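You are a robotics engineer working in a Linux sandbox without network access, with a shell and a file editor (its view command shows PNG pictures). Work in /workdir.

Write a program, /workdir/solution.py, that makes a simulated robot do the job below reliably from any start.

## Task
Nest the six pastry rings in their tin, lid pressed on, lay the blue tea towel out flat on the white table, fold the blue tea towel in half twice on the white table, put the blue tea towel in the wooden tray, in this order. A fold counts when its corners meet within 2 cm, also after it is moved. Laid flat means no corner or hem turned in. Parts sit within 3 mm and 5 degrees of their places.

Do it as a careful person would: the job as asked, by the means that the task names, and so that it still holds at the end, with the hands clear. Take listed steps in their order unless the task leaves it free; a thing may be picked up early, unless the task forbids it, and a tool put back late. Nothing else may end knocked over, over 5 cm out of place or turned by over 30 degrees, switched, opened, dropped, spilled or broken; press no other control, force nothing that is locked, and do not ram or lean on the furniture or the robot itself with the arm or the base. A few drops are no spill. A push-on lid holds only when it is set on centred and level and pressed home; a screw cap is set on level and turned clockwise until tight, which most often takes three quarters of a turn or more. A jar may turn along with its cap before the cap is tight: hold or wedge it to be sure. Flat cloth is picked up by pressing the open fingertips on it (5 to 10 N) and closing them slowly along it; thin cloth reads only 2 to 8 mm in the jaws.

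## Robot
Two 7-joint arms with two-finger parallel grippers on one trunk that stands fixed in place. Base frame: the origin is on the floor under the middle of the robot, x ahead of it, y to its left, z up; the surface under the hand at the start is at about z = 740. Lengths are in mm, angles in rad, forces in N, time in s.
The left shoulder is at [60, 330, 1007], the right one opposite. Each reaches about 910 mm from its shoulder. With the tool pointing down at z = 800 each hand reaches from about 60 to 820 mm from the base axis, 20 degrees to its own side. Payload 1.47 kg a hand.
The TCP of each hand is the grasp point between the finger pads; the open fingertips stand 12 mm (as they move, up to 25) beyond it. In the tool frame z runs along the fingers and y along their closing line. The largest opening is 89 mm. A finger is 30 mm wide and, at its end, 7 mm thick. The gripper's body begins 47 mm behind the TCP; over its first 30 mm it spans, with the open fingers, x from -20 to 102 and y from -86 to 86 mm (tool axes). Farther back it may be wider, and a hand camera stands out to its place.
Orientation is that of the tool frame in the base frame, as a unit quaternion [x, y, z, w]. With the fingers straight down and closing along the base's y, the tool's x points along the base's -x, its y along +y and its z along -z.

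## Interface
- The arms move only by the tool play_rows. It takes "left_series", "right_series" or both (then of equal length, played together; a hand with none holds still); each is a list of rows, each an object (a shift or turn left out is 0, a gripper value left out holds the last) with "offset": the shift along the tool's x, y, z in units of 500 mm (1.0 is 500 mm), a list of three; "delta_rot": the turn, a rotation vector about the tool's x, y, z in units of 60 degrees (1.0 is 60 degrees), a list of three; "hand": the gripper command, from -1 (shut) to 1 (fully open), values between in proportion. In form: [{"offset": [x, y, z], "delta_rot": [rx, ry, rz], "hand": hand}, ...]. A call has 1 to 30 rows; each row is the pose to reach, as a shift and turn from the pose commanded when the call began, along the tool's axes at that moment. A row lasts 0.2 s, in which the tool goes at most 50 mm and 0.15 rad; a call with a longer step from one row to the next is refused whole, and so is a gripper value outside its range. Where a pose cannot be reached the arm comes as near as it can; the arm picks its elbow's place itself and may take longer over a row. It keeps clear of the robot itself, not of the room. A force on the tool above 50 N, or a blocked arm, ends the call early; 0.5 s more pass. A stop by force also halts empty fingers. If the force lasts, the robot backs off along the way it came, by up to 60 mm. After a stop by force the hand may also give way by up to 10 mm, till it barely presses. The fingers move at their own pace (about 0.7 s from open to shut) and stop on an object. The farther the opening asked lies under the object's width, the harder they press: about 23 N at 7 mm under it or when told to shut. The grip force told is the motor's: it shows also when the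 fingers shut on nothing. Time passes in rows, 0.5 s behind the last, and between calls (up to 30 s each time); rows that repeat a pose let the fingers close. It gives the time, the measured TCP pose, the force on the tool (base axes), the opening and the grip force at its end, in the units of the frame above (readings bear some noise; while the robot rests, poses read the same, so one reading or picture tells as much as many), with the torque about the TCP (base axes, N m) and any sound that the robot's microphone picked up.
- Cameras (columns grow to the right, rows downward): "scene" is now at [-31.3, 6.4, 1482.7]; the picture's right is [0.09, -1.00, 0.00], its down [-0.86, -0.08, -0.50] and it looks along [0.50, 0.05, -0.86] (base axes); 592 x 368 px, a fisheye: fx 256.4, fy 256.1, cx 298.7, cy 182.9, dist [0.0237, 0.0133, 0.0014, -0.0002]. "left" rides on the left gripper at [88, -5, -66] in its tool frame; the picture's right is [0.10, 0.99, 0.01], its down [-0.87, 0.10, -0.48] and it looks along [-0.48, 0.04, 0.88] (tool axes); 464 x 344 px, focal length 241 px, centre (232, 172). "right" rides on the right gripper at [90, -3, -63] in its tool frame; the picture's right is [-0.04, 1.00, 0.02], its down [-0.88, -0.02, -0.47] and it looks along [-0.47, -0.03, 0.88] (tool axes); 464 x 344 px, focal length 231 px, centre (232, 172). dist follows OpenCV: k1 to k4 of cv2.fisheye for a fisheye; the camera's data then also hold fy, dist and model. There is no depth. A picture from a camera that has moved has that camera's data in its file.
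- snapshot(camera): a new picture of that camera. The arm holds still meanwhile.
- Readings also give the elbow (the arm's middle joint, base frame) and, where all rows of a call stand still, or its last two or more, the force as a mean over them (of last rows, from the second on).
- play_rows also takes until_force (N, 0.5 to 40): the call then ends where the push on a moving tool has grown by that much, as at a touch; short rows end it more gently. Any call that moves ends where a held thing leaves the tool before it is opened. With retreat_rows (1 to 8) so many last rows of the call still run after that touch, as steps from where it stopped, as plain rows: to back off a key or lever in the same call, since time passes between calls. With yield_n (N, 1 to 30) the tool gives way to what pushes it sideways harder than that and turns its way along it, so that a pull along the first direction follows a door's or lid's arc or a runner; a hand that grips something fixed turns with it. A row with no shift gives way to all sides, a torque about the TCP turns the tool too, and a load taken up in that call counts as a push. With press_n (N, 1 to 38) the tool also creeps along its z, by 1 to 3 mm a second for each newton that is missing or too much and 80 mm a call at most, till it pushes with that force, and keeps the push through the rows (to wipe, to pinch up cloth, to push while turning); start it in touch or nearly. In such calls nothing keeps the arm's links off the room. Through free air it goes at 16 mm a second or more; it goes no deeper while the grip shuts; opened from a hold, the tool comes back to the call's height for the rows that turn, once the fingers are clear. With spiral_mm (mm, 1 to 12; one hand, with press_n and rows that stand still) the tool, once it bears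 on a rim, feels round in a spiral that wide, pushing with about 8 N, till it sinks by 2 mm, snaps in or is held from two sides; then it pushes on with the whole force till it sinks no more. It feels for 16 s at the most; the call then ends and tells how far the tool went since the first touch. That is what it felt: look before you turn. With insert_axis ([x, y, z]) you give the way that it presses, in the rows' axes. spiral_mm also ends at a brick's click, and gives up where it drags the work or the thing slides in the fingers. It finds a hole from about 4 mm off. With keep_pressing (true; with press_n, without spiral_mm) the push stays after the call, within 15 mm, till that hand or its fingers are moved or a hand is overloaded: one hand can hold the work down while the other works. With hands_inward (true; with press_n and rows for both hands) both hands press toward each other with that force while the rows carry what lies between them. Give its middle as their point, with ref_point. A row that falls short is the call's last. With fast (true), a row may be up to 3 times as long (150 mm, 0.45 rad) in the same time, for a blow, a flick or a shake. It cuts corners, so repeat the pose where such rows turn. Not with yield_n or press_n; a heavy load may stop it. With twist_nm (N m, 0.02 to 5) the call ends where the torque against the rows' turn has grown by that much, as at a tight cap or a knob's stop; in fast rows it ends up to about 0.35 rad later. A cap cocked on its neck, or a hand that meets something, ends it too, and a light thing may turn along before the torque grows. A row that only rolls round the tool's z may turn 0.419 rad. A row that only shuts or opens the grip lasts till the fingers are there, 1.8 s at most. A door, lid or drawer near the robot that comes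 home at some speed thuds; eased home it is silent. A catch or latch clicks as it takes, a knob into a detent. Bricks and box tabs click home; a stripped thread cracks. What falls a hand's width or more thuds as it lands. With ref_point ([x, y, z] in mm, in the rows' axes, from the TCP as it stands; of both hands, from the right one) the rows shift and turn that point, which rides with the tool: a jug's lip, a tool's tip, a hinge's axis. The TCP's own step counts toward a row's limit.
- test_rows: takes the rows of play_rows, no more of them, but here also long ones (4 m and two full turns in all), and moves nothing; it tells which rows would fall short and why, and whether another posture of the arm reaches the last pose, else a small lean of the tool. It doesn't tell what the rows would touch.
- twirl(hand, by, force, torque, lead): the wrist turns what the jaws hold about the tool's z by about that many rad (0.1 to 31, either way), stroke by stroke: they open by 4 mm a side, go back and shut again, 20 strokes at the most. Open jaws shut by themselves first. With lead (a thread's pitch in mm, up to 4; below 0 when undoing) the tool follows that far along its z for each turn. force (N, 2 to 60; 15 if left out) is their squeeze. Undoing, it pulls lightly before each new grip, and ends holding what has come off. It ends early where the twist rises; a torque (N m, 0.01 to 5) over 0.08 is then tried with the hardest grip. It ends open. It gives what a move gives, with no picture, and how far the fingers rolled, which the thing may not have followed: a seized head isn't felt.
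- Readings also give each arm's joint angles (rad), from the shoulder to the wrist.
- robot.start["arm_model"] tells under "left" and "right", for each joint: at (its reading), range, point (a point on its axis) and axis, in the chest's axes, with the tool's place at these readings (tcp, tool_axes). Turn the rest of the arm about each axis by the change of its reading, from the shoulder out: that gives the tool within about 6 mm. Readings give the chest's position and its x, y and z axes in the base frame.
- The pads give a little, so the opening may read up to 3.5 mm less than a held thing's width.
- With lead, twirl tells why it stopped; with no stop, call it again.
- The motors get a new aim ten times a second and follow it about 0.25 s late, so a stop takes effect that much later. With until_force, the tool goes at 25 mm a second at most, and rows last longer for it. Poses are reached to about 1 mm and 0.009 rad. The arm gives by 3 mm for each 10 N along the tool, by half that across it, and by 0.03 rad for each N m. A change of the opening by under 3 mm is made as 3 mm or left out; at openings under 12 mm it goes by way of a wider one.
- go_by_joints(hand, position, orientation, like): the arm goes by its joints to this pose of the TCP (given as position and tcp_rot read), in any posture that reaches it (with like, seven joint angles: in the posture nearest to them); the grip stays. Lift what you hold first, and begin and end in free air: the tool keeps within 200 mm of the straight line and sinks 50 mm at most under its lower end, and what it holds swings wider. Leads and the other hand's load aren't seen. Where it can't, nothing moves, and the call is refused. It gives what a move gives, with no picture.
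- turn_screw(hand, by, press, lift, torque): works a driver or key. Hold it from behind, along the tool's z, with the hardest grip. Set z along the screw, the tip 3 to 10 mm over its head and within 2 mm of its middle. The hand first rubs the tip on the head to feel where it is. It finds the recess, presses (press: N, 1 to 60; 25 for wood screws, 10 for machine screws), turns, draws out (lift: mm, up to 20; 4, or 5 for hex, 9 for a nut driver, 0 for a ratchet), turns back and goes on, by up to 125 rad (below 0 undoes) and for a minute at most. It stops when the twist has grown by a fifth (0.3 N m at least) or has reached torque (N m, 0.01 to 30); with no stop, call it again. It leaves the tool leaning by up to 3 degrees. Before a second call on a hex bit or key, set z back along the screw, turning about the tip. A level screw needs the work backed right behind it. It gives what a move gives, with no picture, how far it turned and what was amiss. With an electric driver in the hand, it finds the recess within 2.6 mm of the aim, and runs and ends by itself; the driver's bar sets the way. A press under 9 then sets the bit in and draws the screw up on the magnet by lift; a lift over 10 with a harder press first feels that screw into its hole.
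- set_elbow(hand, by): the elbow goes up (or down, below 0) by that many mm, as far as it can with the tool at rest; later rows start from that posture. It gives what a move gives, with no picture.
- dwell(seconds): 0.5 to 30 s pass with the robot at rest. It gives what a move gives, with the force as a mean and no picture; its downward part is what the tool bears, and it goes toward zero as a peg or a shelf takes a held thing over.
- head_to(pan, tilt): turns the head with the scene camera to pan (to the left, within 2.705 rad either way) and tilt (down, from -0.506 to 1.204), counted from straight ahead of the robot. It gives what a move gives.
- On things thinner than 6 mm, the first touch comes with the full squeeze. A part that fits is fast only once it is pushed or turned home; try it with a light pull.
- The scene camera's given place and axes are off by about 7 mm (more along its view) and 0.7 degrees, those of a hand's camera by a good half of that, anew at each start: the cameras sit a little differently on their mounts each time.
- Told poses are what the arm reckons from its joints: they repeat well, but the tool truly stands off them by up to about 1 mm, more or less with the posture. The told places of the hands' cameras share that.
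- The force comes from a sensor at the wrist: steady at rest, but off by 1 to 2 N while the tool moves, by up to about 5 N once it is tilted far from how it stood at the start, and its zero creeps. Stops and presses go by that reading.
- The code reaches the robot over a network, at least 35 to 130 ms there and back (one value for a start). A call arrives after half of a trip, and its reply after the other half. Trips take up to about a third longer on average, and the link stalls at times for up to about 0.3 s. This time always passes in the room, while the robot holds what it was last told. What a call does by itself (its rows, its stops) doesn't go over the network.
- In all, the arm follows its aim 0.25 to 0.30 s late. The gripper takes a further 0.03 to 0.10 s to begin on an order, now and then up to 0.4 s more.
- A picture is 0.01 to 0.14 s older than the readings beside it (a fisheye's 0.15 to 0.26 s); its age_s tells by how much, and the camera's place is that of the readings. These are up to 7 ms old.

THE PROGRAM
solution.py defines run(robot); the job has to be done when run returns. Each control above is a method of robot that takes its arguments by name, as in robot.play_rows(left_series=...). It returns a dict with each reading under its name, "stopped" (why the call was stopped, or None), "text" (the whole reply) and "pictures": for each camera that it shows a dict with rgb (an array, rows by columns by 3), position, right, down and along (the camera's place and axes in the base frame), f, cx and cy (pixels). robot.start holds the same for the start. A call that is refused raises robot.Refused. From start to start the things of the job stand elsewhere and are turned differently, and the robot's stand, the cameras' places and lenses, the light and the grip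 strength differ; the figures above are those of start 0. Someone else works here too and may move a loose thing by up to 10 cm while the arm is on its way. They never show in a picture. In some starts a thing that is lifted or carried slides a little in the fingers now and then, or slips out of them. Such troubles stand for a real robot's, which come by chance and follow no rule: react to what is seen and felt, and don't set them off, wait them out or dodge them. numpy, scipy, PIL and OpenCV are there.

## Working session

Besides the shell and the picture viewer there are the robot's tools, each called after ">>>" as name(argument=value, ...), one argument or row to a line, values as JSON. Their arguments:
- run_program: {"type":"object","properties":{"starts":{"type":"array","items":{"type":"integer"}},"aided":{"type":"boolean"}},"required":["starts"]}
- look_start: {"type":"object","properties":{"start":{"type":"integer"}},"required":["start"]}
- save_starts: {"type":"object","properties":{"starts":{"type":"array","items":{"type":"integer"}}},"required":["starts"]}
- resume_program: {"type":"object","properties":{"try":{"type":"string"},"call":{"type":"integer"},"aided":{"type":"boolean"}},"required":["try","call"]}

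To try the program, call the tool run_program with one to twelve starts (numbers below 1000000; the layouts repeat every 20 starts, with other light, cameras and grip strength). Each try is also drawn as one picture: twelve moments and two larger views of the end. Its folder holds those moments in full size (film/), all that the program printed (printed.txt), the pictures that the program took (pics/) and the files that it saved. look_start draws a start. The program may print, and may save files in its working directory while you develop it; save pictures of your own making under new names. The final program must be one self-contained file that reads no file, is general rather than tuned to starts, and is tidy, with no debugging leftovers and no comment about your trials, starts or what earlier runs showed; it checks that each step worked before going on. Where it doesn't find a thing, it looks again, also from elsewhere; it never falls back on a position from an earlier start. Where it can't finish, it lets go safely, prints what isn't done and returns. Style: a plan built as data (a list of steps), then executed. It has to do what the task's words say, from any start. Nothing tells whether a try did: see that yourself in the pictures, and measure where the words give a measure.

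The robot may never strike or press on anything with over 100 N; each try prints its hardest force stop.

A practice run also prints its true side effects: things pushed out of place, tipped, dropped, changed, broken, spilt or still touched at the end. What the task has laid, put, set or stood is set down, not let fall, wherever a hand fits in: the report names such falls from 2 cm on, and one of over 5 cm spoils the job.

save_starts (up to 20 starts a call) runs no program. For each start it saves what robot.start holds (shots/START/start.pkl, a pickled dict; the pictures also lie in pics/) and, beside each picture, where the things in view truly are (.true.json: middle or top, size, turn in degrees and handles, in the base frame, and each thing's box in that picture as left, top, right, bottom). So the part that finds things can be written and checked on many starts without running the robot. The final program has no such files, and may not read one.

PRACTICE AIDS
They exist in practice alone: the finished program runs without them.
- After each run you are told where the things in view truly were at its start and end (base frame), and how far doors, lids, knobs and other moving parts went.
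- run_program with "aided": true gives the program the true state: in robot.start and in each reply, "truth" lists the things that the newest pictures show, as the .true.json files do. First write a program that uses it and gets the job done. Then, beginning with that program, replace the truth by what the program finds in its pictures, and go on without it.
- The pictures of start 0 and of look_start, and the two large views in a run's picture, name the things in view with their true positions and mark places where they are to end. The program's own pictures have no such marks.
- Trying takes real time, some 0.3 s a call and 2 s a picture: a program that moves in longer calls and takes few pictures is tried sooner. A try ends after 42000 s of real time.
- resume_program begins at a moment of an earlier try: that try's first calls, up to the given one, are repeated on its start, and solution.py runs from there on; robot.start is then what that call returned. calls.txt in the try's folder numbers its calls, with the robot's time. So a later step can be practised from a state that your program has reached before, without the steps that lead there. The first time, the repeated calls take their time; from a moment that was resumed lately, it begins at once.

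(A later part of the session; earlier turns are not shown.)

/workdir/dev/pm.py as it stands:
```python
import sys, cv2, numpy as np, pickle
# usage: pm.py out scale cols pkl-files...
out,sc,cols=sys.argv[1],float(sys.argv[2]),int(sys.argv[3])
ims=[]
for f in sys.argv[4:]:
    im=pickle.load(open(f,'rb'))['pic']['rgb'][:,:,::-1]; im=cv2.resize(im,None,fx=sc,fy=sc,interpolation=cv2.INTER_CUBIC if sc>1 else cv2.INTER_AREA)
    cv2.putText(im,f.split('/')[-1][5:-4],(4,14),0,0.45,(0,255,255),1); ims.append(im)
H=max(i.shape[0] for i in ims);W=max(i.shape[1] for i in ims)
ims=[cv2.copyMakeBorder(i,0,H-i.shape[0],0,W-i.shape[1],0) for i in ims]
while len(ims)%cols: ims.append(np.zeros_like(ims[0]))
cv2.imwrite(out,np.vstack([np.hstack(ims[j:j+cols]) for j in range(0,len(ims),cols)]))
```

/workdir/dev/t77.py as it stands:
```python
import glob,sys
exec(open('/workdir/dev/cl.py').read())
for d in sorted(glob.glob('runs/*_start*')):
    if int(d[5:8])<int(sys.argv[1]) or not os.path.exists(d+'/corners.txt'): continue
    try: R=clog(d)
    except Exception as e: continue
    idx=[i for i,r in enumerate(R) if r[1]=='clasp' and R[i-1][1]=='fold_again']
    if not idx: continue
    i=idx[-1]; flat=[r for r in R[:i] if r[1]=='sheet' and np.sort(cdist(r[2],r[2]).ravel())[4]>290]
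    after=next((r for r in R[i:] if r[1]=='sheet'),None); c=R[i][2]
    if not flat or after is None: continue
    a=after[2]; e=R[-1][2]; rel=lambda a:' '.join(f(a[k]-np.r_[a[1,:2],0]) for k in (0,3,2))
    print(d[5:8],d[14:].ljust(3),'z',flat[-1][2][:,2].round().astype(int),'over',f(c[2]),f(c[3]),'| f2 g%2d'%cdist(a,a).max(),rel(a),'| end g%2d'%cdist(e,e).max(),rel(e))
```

>>> resume_program(
  try="114_start203",
  call=377,
  aided=true,
)

```text
start 203: the program ran to its end; ended at 1361 s after 367 calls; force stops 0; side effects: none; picture: runs/126_start203/film.png
truly, at the start (base frame, mm): smallest pastry ring middle [644.0, 36.0, 759.0], turned -161.0 degrees; very small pastry ring middle [348.0, 234.0, 759.0], turned -179.0 degrees; small pastry ring middle [403.0, 197.0, 759.0], turned -147.0 degrees; medium pastry ring middle [417.0, -45.0, 759.0], turned 40.0 degrees; large pastry ring middle [375.0, -262.0, 759.0], turned 9.0 degrees; largest pastry ring middle [452.0, -274.0, 759.0], turned -81.0 degrees; tin lid middle [428.0, 104.0, 758.0], turned -98.0 degrees; blue tea towel middle [574.0, -76.0, 767.0], its own corners [[654.0, 28.0, 745.0], [672.0, -65.0, 757.0], [457.0, -170.0, 745.0], [617.0, -34.0, 790.0]], 20% lying open; white table top [621.0, 264.0, 744.0], turned -85.0 degrees; linen tray top [575.0, -458.0, 750.0], turned -86.0 degrees; ring tin middle [527.0, 166.0, 763.0], turned -84.0 degrees; green t-shirt middle [497.0, 435.0, 772.0], its own corners (two of the hem, then the upper outer ends) [[553.0, 381.0, 746.0], [462.0, 411.0, 745.0], [555.0, 499.0, 745.0], [542.0, 455.0, 781.0]], the middle of its top edge [531.0, 463.0, 773.0], 22% lying open; wooden tray middle [575.0, -458.0, 759.0], turned -86.0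 degrees
truly, at the end (base frame, mm): tin lid middle [529.0, 166.0, 788.0], turned -99.0 degrees; blue tea towel middle [604.0, -101.0, 754.0], its own corners [[545.0, -215.0, 766.0], [529.0, -213.0, 751.0], [530.0, -217.0, 753.0], [538.0, -220.0, 755.0]], 26% lying open; white table top [621.0, 264.0, 744.0], turned -85.0 degrees; linen tray top [605.0, -100.0, 750.0], turned 5.0 degrees; wooden tray middle [605.0, -100.0, 759.0], turned 5.0 degrees; ring tin middle [529.0, 166.0, 763.0], turned -84.0 degrees; green t-shirt middle [497.0, 435.0, 772.0], its own corners (two of the hem, then the upper outer ends) [[553.0, 381.0, 746.0], [462.0, 411.0, 745.0], [555.0, 499.0, 745.0], [542.0, 455.0, 781.0]], the middle of its top edge [531.0, 463.0, 773.0], 22% lying open
before uncurl (273,-207|1) (267,123|15) [88.8, 88.8]
    est [([273.0, -200.0], 1.58), ([275.0, 126.0], 1.58)]
before scoop (277,-203|1) (281,125|4) [88.4, 88.8]
    est [[275.0, -190.0], [280.0, 123.0]]
    held [-4. -7.  1.] [-1.  1.  6.] [2.1, 2.3]
  laid (51,-170|13) (506,-167|1) (495,151|9) (31,155|4)
   est [505. 158.] [ 8.  5. 11.  4.]
  uncurled (59,-163|13) (513,-163|1) (499,156|8) (41,163|4)
  flat (42,-167|11) (509,-152|1) (495,172|5) (33,165|3)
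a corner of the towel is turned in
  stuck (42,-167|11) (509,-152|1) (495,172|5) (33,165|3)
before scoop (509,-152|1) (495,172|5) [88.8, 88.8]
    est [[41.0, -150.0], [35.0, 163.0]]
    held [  8. -10.   9.] [3. 4. 9.] [2.7, 2.1]
before uncurl (273,-192|1) (284,129|10) [88.8, 88.8]
    est [([273.0, -185.0], 1.64), ([287.0, 139.0], 1.69)]
before scoop (280,-188|1) (295,138|6) [88.8, 88.8]
    est [[279.0, -176.0], [295.0, 136.0]]
    held [-3. -4.  4.] [-0.  1.  6.] [2.1, 2.3]
  laid (50,-179|12) (510,-167|1) (493,148|8) (30,145|5)
   est [502. 156.] [ 7.  5. 13.  5.]
  uncurled (62,-169|12) (520,-159|1) (500,159|5) (42,153|6)
  flat (84,-155|10) (549,-109|1) (512,211|3) (53,174|5)
a corner of the towel is turned in
  stuck (84,-155|10) (549,-109|1) (512,211|3) (53,174|5)
before scoop (549,-109|1) (512,211|3) [88.8, 88.8]
    est [[81.0, -142.0], [52.0, 173.0]]
    held [ 8. -9. 10.] [ 4.  7. 10.] [2.7, 2.1]
before uncurl (275,-227|1) (307,91|8) [88.8, 88.8]
    est [([276.0, -223.0], 1.62), ([313.0, 98.0], 1.69)]
before scoop (302,-212|1) (324,109|6) [88.8, 88.4]
    est [[300.0, -203.0], [333.0, 116.0]]
    held [-4. -5. -0.] [-1.  0.  7.] [2.1, 2.3]
  laid (54,-173|13) (512,-163|3) (496,154|8) (34,149|10)
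   est [504. 162.] [ 8.  5. 12.  3.]
  uncurled (63,-165|13) (520,-157|2) (497,160|7) (44,155|10)
  flat (73,-157|11) (535,-125|1) (506,198|6) (47,167|10)
a corner of the towel is turned in
  stuck (73,-157|11) (535,-125|1) (506,198|6) (47,167|10)
fold1 (5,-163|14) (-2,-167|5) (6,159|7) (6,160|25)
fold2 (97,-119|1) (98,-121|3) (103,-121|8) (108,-114|21)
tray (215,-121|7) (215,-125|9) (223,-128|11) (230,-124|22)
```

>>> resume_program(
  try="114_start206",
  call=357,
  aided=true,
)

```text
start 206: the program ran to its end; ended at 1288 s after 346 calls; force stops 0; side effects: none; picture: runs/127_start206/film.png
truly, at the start (base frame, mm): smallest pastry ring middle [514.0, 11.0, 751.0], turned -112.0 degrees; very small pastry ring middle [350.0, -40.0, 751.0], turned 173.0 degrees; small pastry ring middle [498.0, 70.0, 751.0], turned 92.0 degrees; medium pastry ring middle [409.0, -85.0, 751.0], turned -74.0 degrees; large pastry ring middle [422.0, 224.0, 751.0], turned 102.0 degrees; largest pastry ring middle [460.0, -293.0, 751.0], turned -87.0 degrees; tin lid middle [395.0, -221.0, 750.0], turned 124.0 degrees; blue tea towel middle [559.0, -82.0, 754.0], its own corners [[662.0, 38.0, 743.0], [672.0, -48.0, 747.0], [463.0, -189.0, 737.0], [492.0, -92.0, 761.0]], 23% lying open; white table top [652.0, 254.0, 736.0], turned -87.0 degrees; linen tray top [564.0, -463.0, 742.0], turned -83.0 degrees; ring tin middle [575.0, 147.0, 755.0], turned -67.0 degrees; wooden tray middle [564.0, -463.0, 751.0], turned -83.0 degrees
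truly, at the end (base frame, mm): tin lid middle [577.0, 148.0, 780.0], turned 124.0 degrees; blue tea towel middle [627.0, -119.0, 746.0], its own corners [[556.0, -237.0, 753.0], [561.0, -234.0, 743.0], [556.0, -233.0, 746.0], [553.0, -238.0, 750.0]], 26% lying open; white table top [652.0, 254.0, 736.0], turned -87.0 degrees; linen tray top [625.0, -121.0, 742.0], turned 3.0 degrees; wooden tray middle [625.0, -121.0, 751.0], turned 3.0 degrees; ring tin middle [577.0, 148.0, 755.0], turned -67.0 degrees; green t-shirt middle [533.0, 428.0, 764.0], its own corners (two of the hem, then the upper outer ends) [[587.0, 373.0, 737.0], [497.0, 405.0, 737.0], [593.0, 491.0, 737.0], [579.0, 447.0, 772.0]], the middle of its top edge [568.0, 455.0, 765.0], 22% lying open
before uncurl (301,-154|4) (291,172|1) [88.8, 88.8]
    est [([301.0, -154.0], 1.54), ([294.0, 174.0], 1.67)]
before scoop (309,-153|2) (299,173|1) [88.8, 88.8]
    est [[305.0, -150.0], [299.0, 175.0]]
    held [-1. -3.  7.] [ 5.  3. -7.] [2.0, 2.4]
  laid (56,-176|12) (515,-164|7) (497,154|1) (33,146|1)
   est [502. 161.] [14.  3. 14.  7.]
  uncurled (64,-167|12) (524,-160|10) (501,160|1) (44,154|1)
  flat (37,-177|11) (505,-164|4) (492,157|1) (21,153|1)
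a corner of the towel is turned in
  stuck (37,-177|11) (505,-164|4) (492,157|1) (21,153|1)
before scoop (505,-164|4) (492,157|1) [88.8, 88.8]
    est [[32.0, -169.0], [20.0, 153.0]]
    held [ 4. -7. 10.] [-1.  0. -1.] [2.8, 2.0]
before uncurl (285,-184|7) (289,137|1) [88.8, 88.8]
    est [([285.0, -183.0], 1.58), ([288.0, 143.0], 1.71)]
before scoop (292,-182|1) (297,139|1) [88.4, 88.8]
    est [[290.0, -181.0], [295.0, 140.0]]
    held [1. 0. 1.] [ 2. -2. -1.] [2.0, 2.4]
  laid (50,-146|12) (490,-139|28) (505,145|1) (51,173|1)
   est [523. 156.] [15.  8. 24.  7.]
  uncurled (56,-141|12) (502,-147|30) (523,157|1) (58,179|1)
  flat (29,-147|9) (498,-163|7) (505,158|1) (37,180|1)
a corner of the towel is turned in
  stuck (29,-147|9) (498,-163|7) (505,158|1) (37,180|1)
before scoop (498,-163|7) (505,158|1) [88.8, 88.8]
    est [[27.0, -146.0], [37.0, 182.0]]
    held [-0. -1. 11.] [-1. -0. -0.] [2.4, 2.0]
before uncurl (299,-181|5) (302,143|1) [88.8, 88.8]
    est [([298.0, -181.0], 1.58), ([301.0, 145.0], 1.7)]
before scoop (306,-181|7) (308,141|1) [88.4, 88.4]
    est [[305.0, -177.0], [307.0, 140.0]]
    held [-2. -3.  6.] [ 3.  2. -4.] [2.0, 2.4]
  laid (52,-176|10) (513,-165|10) (497,153|1) (31,147|1)
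   est [501. 160.] [15.  2. 13.  8.]
  uncurled (60,-167|10) (522,-160|12) (503,158|1) (43,155|1)
  flat (33,-176|6) (506,-162|7) (494,163|1) (23,156|1)
fold1 (2,-165|9) (-1,-170|1) (0,163|3) (0,167|7)
fold2 (103,-117|1) (96,-116|4) (91,-120|8) (91,-117|10)
tray (227,-123|7) (222,-122|10) (219,-127|14) (222,-126|17)
```

```bash
cd /workdir; python dev/t77.py 126
```

```text
126 203 z [11  1  6 10] over (-19,148|-9) (-30,149|5) | f2 g23 (-1,2|1) (10,7|21) (5,0|8) | end g22 (-1,4|7) (15,1|22) (8,-4|11)
127 206 z [6 7 1 1] over (-16,152|-17) (-19,155|-14) | f2 g15 (8,-1|1) (-5,-1|10) (-4,-4|8) | end g11 (5,-1|7) (0,-4|17) (-3,-5|14)
```

```bash
cd /workdir && for r in 126_start203 127_start206; do grep "^< fit_sheet\|snap.*left" runs/$r/log.txt | grep -B1 "^< fit" | grep -v "^--" | paste - - | sed 's/< fit_sheet (array([0-9, ]*), [-0-9.]*) -> //' | cut -c1-230 | head -9; done; d=runs/127_start206; ls $d/*.pkl | sed 's/.*snap_//' | head -30 | tr '\n' ' '; python dev/pm.py view/a.png 1.0 3 $d/snap_00{2,4,6}*.pkl $d/snap_010*.pkl $d/snap_018*.pkl runs/126_start203/snap_019*.pkl
```

```text
  #23 snap 6 left	Sheet([[368, -277], [826, -229], [795, 89], [325, 43]] blunt[8, 5, 11, 4] sides[460, 320, 472, 324] flaw11.3) TOWEL [[323, 47, 748], [370, -276, 757], [823, -235, 745], [786, 81, 753]] open 0.98
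  #34 snap 12 left	Sheet([[374, -270], [833, -226], [804, 98], [334, 50]] blunt[9, 7, 19, 4] sides[461, 326, 471, 323] flaw18.6) TOWEL [[333, 55, 748], [377, -268, 757], [830, -230, 745], [790, 86, 752]] open 0.99
  #40 snap 14 left	Sheet([[357, -272], [815, -226], [782, 98], [308, 46]] blunt[7, 7, 16, 3] sides[460, 326, 476, 322] flaw16.1) TOWEL [[310, 52, 747], [356, -271, 757], [811, -231, 745], [772, 86, 753]] open 1.0
  #52 snap 16 left	Sheet([[367, -264], [825, -213], [795, 110], [323, 49]] blunt[2, 4, 16, 2] sides[460, 325, 476, 317] flaw16.0) TOWEL [[324, 57, 747], [361, -273, 755], [825, -220, 745], [784, 102, 749]] open 0.99
  #57 snap 20 left	Sheet([[365, -264], [824, -213], [795, 109], [324, 50]] blunt[3, 4, 16, 1] sides[461, 324, 475, 317] flaw15.8) TOWEL [[324, 57, 747], [361, -273, 755], [825, -220, 745], [784, 102, 749]] open 0.99
  #101 snap 31 left	Sheet([[373, -287], [828, -228], [792, 86], [321, 35]] blunt[7, 5, 13, 5] sides[458, 317, 474, 327] flaw13.0) TOWEL [[323, 36, 749], [370, -285, 756], [827, -235, 745], [784, 78, 752]] open 0.99
  #112 snap 37 left	Sheet([[382, -277], [838, -222], [802, 101], [333, 45]] blunt[8, 7, 19, 7] sides[459, 325, 472, 326] flaw19.0) TOWEL [[334, 45, 750], [381, -274, 756], [837, -226, 745], [790, 89, 749]] open 0.99
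  #118 snap 39 left	Sheet([[361, -280], [819, -223], [781, 100], [313, 41]] blunt[8, 6, 17, 4] sides[461, 325, 471, 325] flaw16.7) TOWEL [[311, 42, 749], [359, -278, 756], [818, -226, 745], [771, 89, 750]] open 1.0
  #130 snap 41 left	Sheet([[372, -274], [829, -212], [791, 111], [322, 48]] blunt[5, 6, 18, 5] sides[460, 325, 473, 327] flaw17.5) TOWEL [[323, 50, 749], [366, -277, 753], [829, -217, 745], [780, 102, 748]] open 1.0
  #23 snap 6 left	Sheet([[380, -308], [850, -257], [819, 66], [350, 26]] blunt[14, 3, 14, 7] sides[472, 325, 470, 336] flaw14.5) TOWEL [[352, 24, 737], [393, -296, 748], [850, -258, 743], [815, 58, 737]] open 0.99
  #34 snap 12 left	Sheet([[388, -296], [858, -257], [827, 72], [359, 33]] blunt[12, 4, 19, 6] sides[472, 330, 469, 331] flaw18.9) TOWEL [[362, 33, 737], [400, -287, 748], [859, -254, 746], [818, 65, 737]] open 0.99
  #40 snap 14 left	Sheet([[366, -298], [839, -260], [810, 70], [339, 31]] blunt[9, 3, 15, 5] sides[474, 332, 473, 331] flaw15.5) TOWEL [[339, 32, 737], [377, -289, 747], [838, -258, 746], [805, 62, 737]] open 1.0
  #51 snap 16 left	Sheet([[366, -300], [838, -259], [809, 69], [339, 31]] blunt[9, 4, 15, 5] sides[474, 330, 471, 332] flaw15.3) TOWEL [[339, 31, 737], [374, -296, 748], [841, -259, 740], [807, 60, 737]] open 1.0
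  #58 snap 18 left	Sheet([[366, -301], [839, -260], [811, 70], [339, 30]] blunt[9, 4, 15, 5] sides[474, 331, 473, 332] flaw15.2) TOWEL [[339, 30, 737], [374, -298, 747], [841, -259, 740], [809, 61, 737]] open 1.0
  #63 snap 22 left	Sheet([[366, -300], [838, -260], [810, 70], [339, 30]] blunt[9, 4, 15, 5] sides[473, 331, 472, 332] flaw15.0) TOWEL [[339, 30, 737], [374, -298, 747], [841, -259, 740], [809, 61, 737]] open 1.0
  #106 snap 33 left	Sheet([[372, -280], [823, -262], [840, 61], [366, 54]] blunt[15, 8, 24, 7] sides[451, 324, 473, 334] flaw23.7) TOWEL [[368, 52, 737], [385, -267, 748], [824, -235, 764], [823, 50, 737]] open 0.96
  #117 snap 39 left	Sheet([[379, -272], [838, -261], [848, 67], [373, 60]] blunt[13, 5, 17, 8] sides[459, 328, 475, 333] flaw16.9) TOWEL [[375, 58, 737], [391, -261, 748], [837, -242, 766], [840, 63, 737]] open 0.98
  #123 snap 41 left	Sheet([[358, -272], [828, -261], [826, 68], [350, 58]] blunt[12, 5, 14, 8] sides[469, 330, 475, 331] flaw13.8) TOWEL [[354, 58, 737], [370, -261, 748], [832, -259, 740], [821, 63, 737]] open 1.0
001_left_.pkl 002_left_end_corners.pkl 003_right_end_corners.pkl 004_left_end_corners.pkl 005_right_end_corners.pkl 006_left_sheet.pkl 007_right_sheet.pkl 008_left___laid.pkl 009_right___laid.pkl 010_left___uncurled.pkl 011_right___uncurled.pkl 012_left_sheet.pkl 013_right_sheet.pkl 014_left_sheet.pkl 015_right_sheet.pkl 016_left_sheet.pkl 017_right_sheet.pkl 018_left_sheet.pkl 019_right_sheet.pkl 020_left___flat.pkl 021_right___flat.pkl 022_left_sheet.pkl 023_right_sheet.pkl 024_left___stuck.pkl 025_right___stuck.pkl 026_scene_open_out.pkl 027_left_end_corners.pkl 028_right_end_corners.pkl 029_left_end_corners.pkl 030_right_end_corners.pkl 
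```

View /workdir/view/a.png

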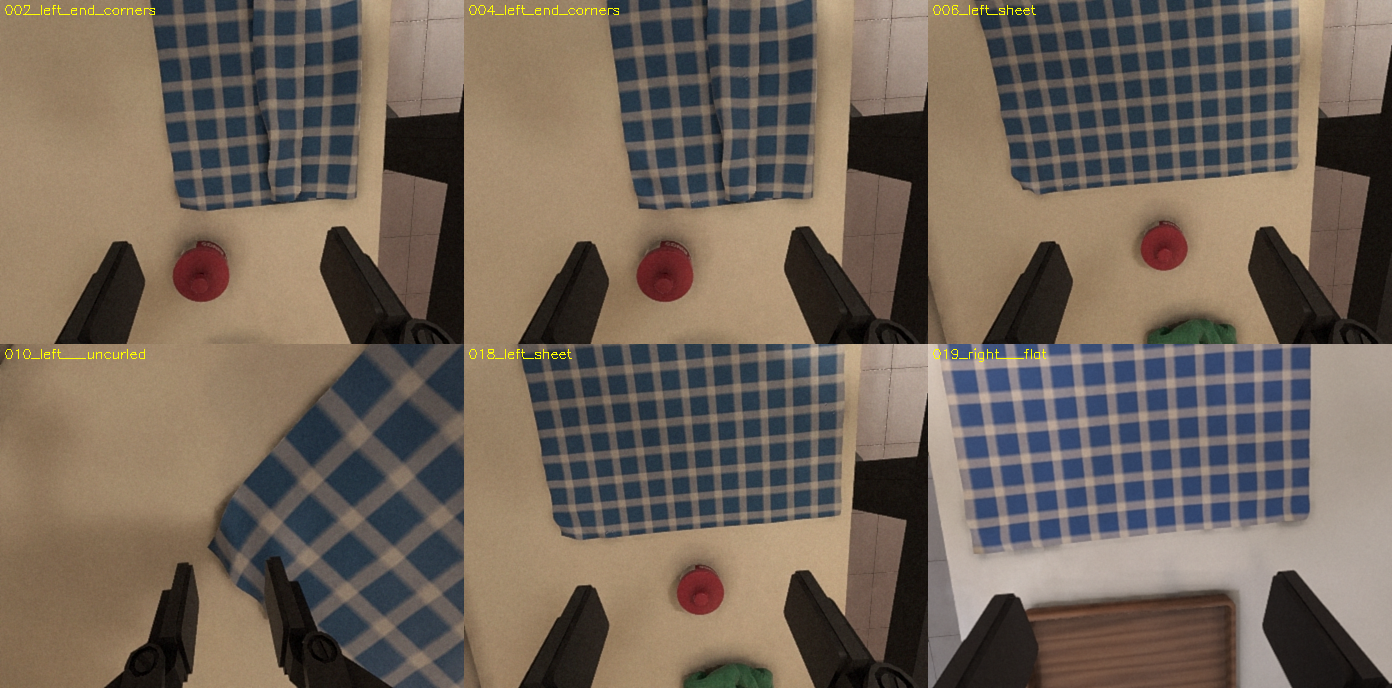

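```bash
cd /workdir && wc -l src/*.py && cat src/70_hands.py
```

```text
   57 src/00_head.py
   80 src/10_geometry.py
   74 src/20_view.py
   67 src/25_mount.py
  167 src/30_circles.py
   64 src/32_scene.py
  169 src/34_cloth.py
   46 src/35_arms.py
  142 src/40_rig.py
  139 src/50_bench.py
  286 src/60_tin.py
  175 src/70_hands.py
  475 src/72_towel.py
   60 src/90_plan.py
 2001 total
# ---------------------------------------------------------------- handling the towel

HANG_DEPTH = 180.0
HANG = 485.0  # fingertips this far over the table hold the towel clear of it by a short edge
ELBOW_ROOM = 27.0  # what the fingers need around a corner
OVERHANG = 24.0  # how far the folded towel's loose ends are slid over the table's edge
SLIDE_SPAN = 270.0
CLASP_TILT = 0.75
EDGE_ROOM = 211.0  # a hand fits between the trunk and a table's edge that is this far ahead
FOLD_SKEW = 6.0  # of the flat towel's diagonals: it gives the outer layer its longer way round the second fold
ONE_PLEAT = 3.1  # shut jaws that read more than this hold several layers
EMPTY = 0.7  # shut jaws that read less than this hold no cloth
# By the number of folds: the depth and height from which the towel is looked at, its length along the lane and its width.
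SHAPES = ((270, 260, TOWEL_LENGTH, TOWEL_WIDTH), (190, 170, TOWEL_LENGTH / 2, TOWEL_WIDTH),
          (160, 150, TOWEL_WIDTH / 2, TOWEL_LENGTH / 2))


def together(*stations):
    """Each hand's waypoints, from stations that give a pose for each hand."""
    return {hand: [station[hand] for station in stations] for hand in stations[0]}


class Hands:
    """Pinches, carries and lets go of cloth."""

    def __init__(self, bench):
        self.bench, self.rig = bench, bench.rig
        self.holding = set()

    def spot(self, hand, xy, height, yaw=None, lean=(0.0, 0.0)):
        yaw = within_wrist(hand, xy, self.rig.aim[hand][3] if yaw is None else yaw)
        bend = 1 if self.rig.now[f"{hand}_joint angles"][5] > -0.15 else -1
        return reaching(hand, xy, self.bench.z + height, yaw, lean, bend)

    def tips(self, hand):
        return self.rig.position(hand) + fingertip(0) * self.rig.axes(hand)[:, 2]

    def across(self, hand, tip, turned=1.0):
        """The yaw at which the jaws close along a tip's middle line, nearest to so many right angles of outward turn."""
        yaws = yaw_choices(hand, tip.place, bearing(tip.inward) + np.pi / 2)
        return min(yaws, key=lambda yaw: abs(yaw - SIDE[hand] * turned * np.pi / 2))

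    def span(self):
        return distance(self.tips("left"), self.tips("right"))

    def room(self, xy):
        """How far a place lies from the tin, the tray and the drop in front of the table."""
        bench = self.bench
        return min(distance(xy, bench.tin.centre) - LID_RADIUS, bench.off_tray(xy), bench.table.local(xy)[0] + 15)

    def resting(self, hand, xy, yaw, opening, lean=(0.0, 0.0)):
        """The pose in which the lowest corner of the open fingertips is just over the table."""
        tool = self.spot(hand, xy, 0, yaw, lean)
        dip = np.abs(tool_axes(tool)[2, :2]) @ [FINGER_WIDTH / 2, opening / 2]
        return tips_at(xy, self.bench.z + 3.5 + dip, yaw, tool[4:], opening)

    def pinch(self, shapes, opening):
        """Press the open fingertips on the cloth and close them; shapes give each hand's pose by opening."""
        rig = self.rig
        openings = np.r_[[opening] * 4, np.linspace(opening, 0, int(opening / 5.5) + 1)[1:], 0, 0]
        paths = {hand: [shape(width) for width in openings] for hand, shape in shapes.items()}
        self.carry({hand: [shifted(path[0], z=70), path[0]] for hand, path in paths.items()}, step=25, opening=opening)
        if not rig.move(paths, opening=openings, press_n=7):
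            rig.grip(shapes, 0)
        if any(rig.opening(hand) > 18 for hand in shapes):
            rig.grip(shapes, opening)
            raise Stuck("the fingers closed on something other than the towel")
        self.holding |= set(shapes)
        self.carry({hand: shifted(path[-1], z=22) for hand, path in paths.items()})

    def scoop(self, tips, turned, inset, rise=0.0):
        """Pinch at tips: the inner finger pins the cloth this far in, and the outer one sweeps the tip up to it."""
        opening = inset + np.clip(min(self.room(tip.place) for tip in tips.values()) - ELBOW_ROOM + 8, 6, 14)

        def shape(hand, width):
            tip, tilt = tips[hand], min(np.arcsin(min(rise / (width + FINGER_THICKNESS), 1.0)), 0.36)
            middle = tip.place + (inset - np.cos(tilt) * width / 2) * tip.inward
            tool = self.resting(hand, middle, self.across(hand, tip, turned), opening, tilt * tip.inward)
            return shifted(tool, z=np.sin(tilt) * (width - opening) / 2)

        self.pinch({hand: partial(shape, hand) for hand in tips}, opening)

    def gather(self, grips, opening, floor=0.0):
        """Pinch up a pleat between both fingers; grips give each hand's place and yaw."""
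        tools = {hand: shifted(self.resting(hand, *grip, opening), z=floor) for hand, grip in grips.items()}
        self.pinch({hand: lambda _, tool=tool: tool for hand, tool in tools.items()}, opening)

    def clasp(self, hand, corner, side):
        """Take all layers by their faces at the overhanging left (1) or right (-1) corner; gives where the finger went in."""
        table = self.bench.table
        inward, yaw = -side * table.axes[1], table.yaw + SIDE[hand] * np.pi
        lowest = partial(tips_at, corner + 18 * inward, self.bench.z - 7, yaw, opening=OPEN)
        tilt = max(np.linspace(CLASP_TILT, 0.55, 9), key=lambda slant: min(arm_slack(hand, lowest(slant * inward)), 3))
        places = {gap: table.place((-FINGER_WIDTH / 2 - gap, table.local(corner)[1])) for gap in range(3, 14, 2)}
        leans = [self.spot(hand, places[3] + ahead * inward, 38, yaw, tilt * inward)[4:] for ahead in (20, 65)]
        back = min(0, *np.dot(leans, table.axes[0])) * table.axes[0]

        def jaws(ahead, height, width=OPEN):
            middle = place + (ahead + np.cos(tilt) * width / 2) * inward - min(height, 0) * back
            return tips_at(middle, self.bench.z + height + np.sin(tilt) * width / 2, yaw, tilt * inward + back, width)

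        for gap, place in places.items():
            low = gap - 40 + 25 * np.linalg.norm(back)
            self.carry({hand: [jaws(-15, 30), jaws(-15, 8)]}, step=20, opening=OPEN)
            past = self.rig.go(hand, jaws(-15, low), step=5, until_force=5)
            if past or not self.rig.now["stopped"]:
                break
        if not past:
            raise Stuck("the finger did not get past the table's edge")
        self.carry({hand: [jaws(18, low), jaws(24, -12), jaws(29, -2), jaws(36, 6)]}, step=7)
        widths = np.linspace(OPEN, 0, 9)[1:]
        self.holding.add(hand)
        self.carry({hand: [jaws(36, 6, width) for width in widths]}, opening=widths)
        return place

    def carry(self, goals, step=30.0, **options):
        if not self.rig.move(goals, step=step, **options):
            raise Stuck(self.rig.now["stopped"] or "an arm did not get to its place")
        if any(self.rig.opening(hand) < EMPTY for hand in self.holding):
            raise Stuck("the towel is not in the grip")
        self.rig.raise_elbows(goals)

    def stretch(self, limit):
        """Draw the hands this far apart, or till the cloth between them is just taut; gives their distance."""
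        rig = self.rig
        apart = unit((self.tips("left") - self.tips("right"))[:2])
        slack = (rig.force("right") - rig.force("left"))[:2] @ apart
        for _ in range(6):
            way = max(limit - self.span(), 2.0) / 2 * apart
            if rig.move({hand: shifted(rig.aim[hand], SIDE[hand] * way) for hand in HANDS}, step=3, until_force=1.3):
                break
            if (rig.force("right") - rig.force("left"))[:2] @ apart - slack > 1.0:
                self.carry({hand: shifted(rig.aim[hand], -3.5 * SIDE[hand] * apart) for hand in HANDS})
                break
        return self.span()

    def behind(self, tips, inset, height=0.0, opening=0.0, floor=0.0, turned=1.0):
        """The poses with the fingertips this far in from tips and over the cloth."""
        return {hand: shifted(self.resting(hand, tip.place + inset * tip.inward, self.across(hand, tip, turned), opening),
                              z=floor + height) for hand, tip in tips.items()}

    def uncurl(self, tips):
        """Stroke tips down, pin them with the outer finger and arch the cloth behind them, against an upward crease."""
        pads, openings = partial(self.behind, tips, opening=32), [32] * 4 + [24, 16, 8, 0, 0, 0]
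        self.carry(together(pads(53, 55), pads(53, 8), pads(23, 5), pads(23)), step=20, opening=32)
        self.rig.move(together(*[pads(23)] * len(openings)), opening=openings, press_n=7)
        self.rig.grip(tips, 36)
        self.carry(pads(23, 45))

    def press(self, tips, floor=0.0, pull=0.0, turned=1.0):
        """Stroke outward over tips with the shut fingers, press on them and draw them outward by `pull`."""
        pads = partial(self.behind, tips, floor=floor, turned=turned)
        self.carry(together(pads(48, 55), pads(48, 20)), step=25, opening=0)
        self.carry(together(pads(48, 6), pads(48, 6), pads(16, 6), pads(16, 3), pads(16, 0.5)), step=10)
        self.rig.move(together(*[pads(16)] * 7, *[pads(16 - pull)] * 3, pads(16 - pull / 2)), step=3, press_n=6)
        self.carry(pads(16 - pull / 2, 60))

    def slide(self, start, goal, ahead, hands=HANDS):
        """Press lightly on the towel, this far ahead of a frame's origin, and slide it to another frame."""
        across, turned, opening = (SLIDE_SPAN / 2, 1, 40) if len(hands) == 2 else (0, 2, 80)

        def pressing(frame, height=2.0):
            return {hand: shifted(self.resting(hand, frame.place((ahead, across * SIDE[hand])),
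                                               frame.yaw + SIDE[hand] * turned * np.pi / 2, opening), z=height)
                    for hand in hands}

        self.carry(together(pressing(start, 60), pressing(start, 5)), opening=opening)
        self.rig.move(together(*[pressing(start)] * 6, pressing(goal), pressing(goal)), step=10, press_n=4.5)
        self.rig.shift(hands, z=60)

    def release(self, hands, opening):
        self.rig.grip(hands, opening)
        self.holding -= set(hands)
```

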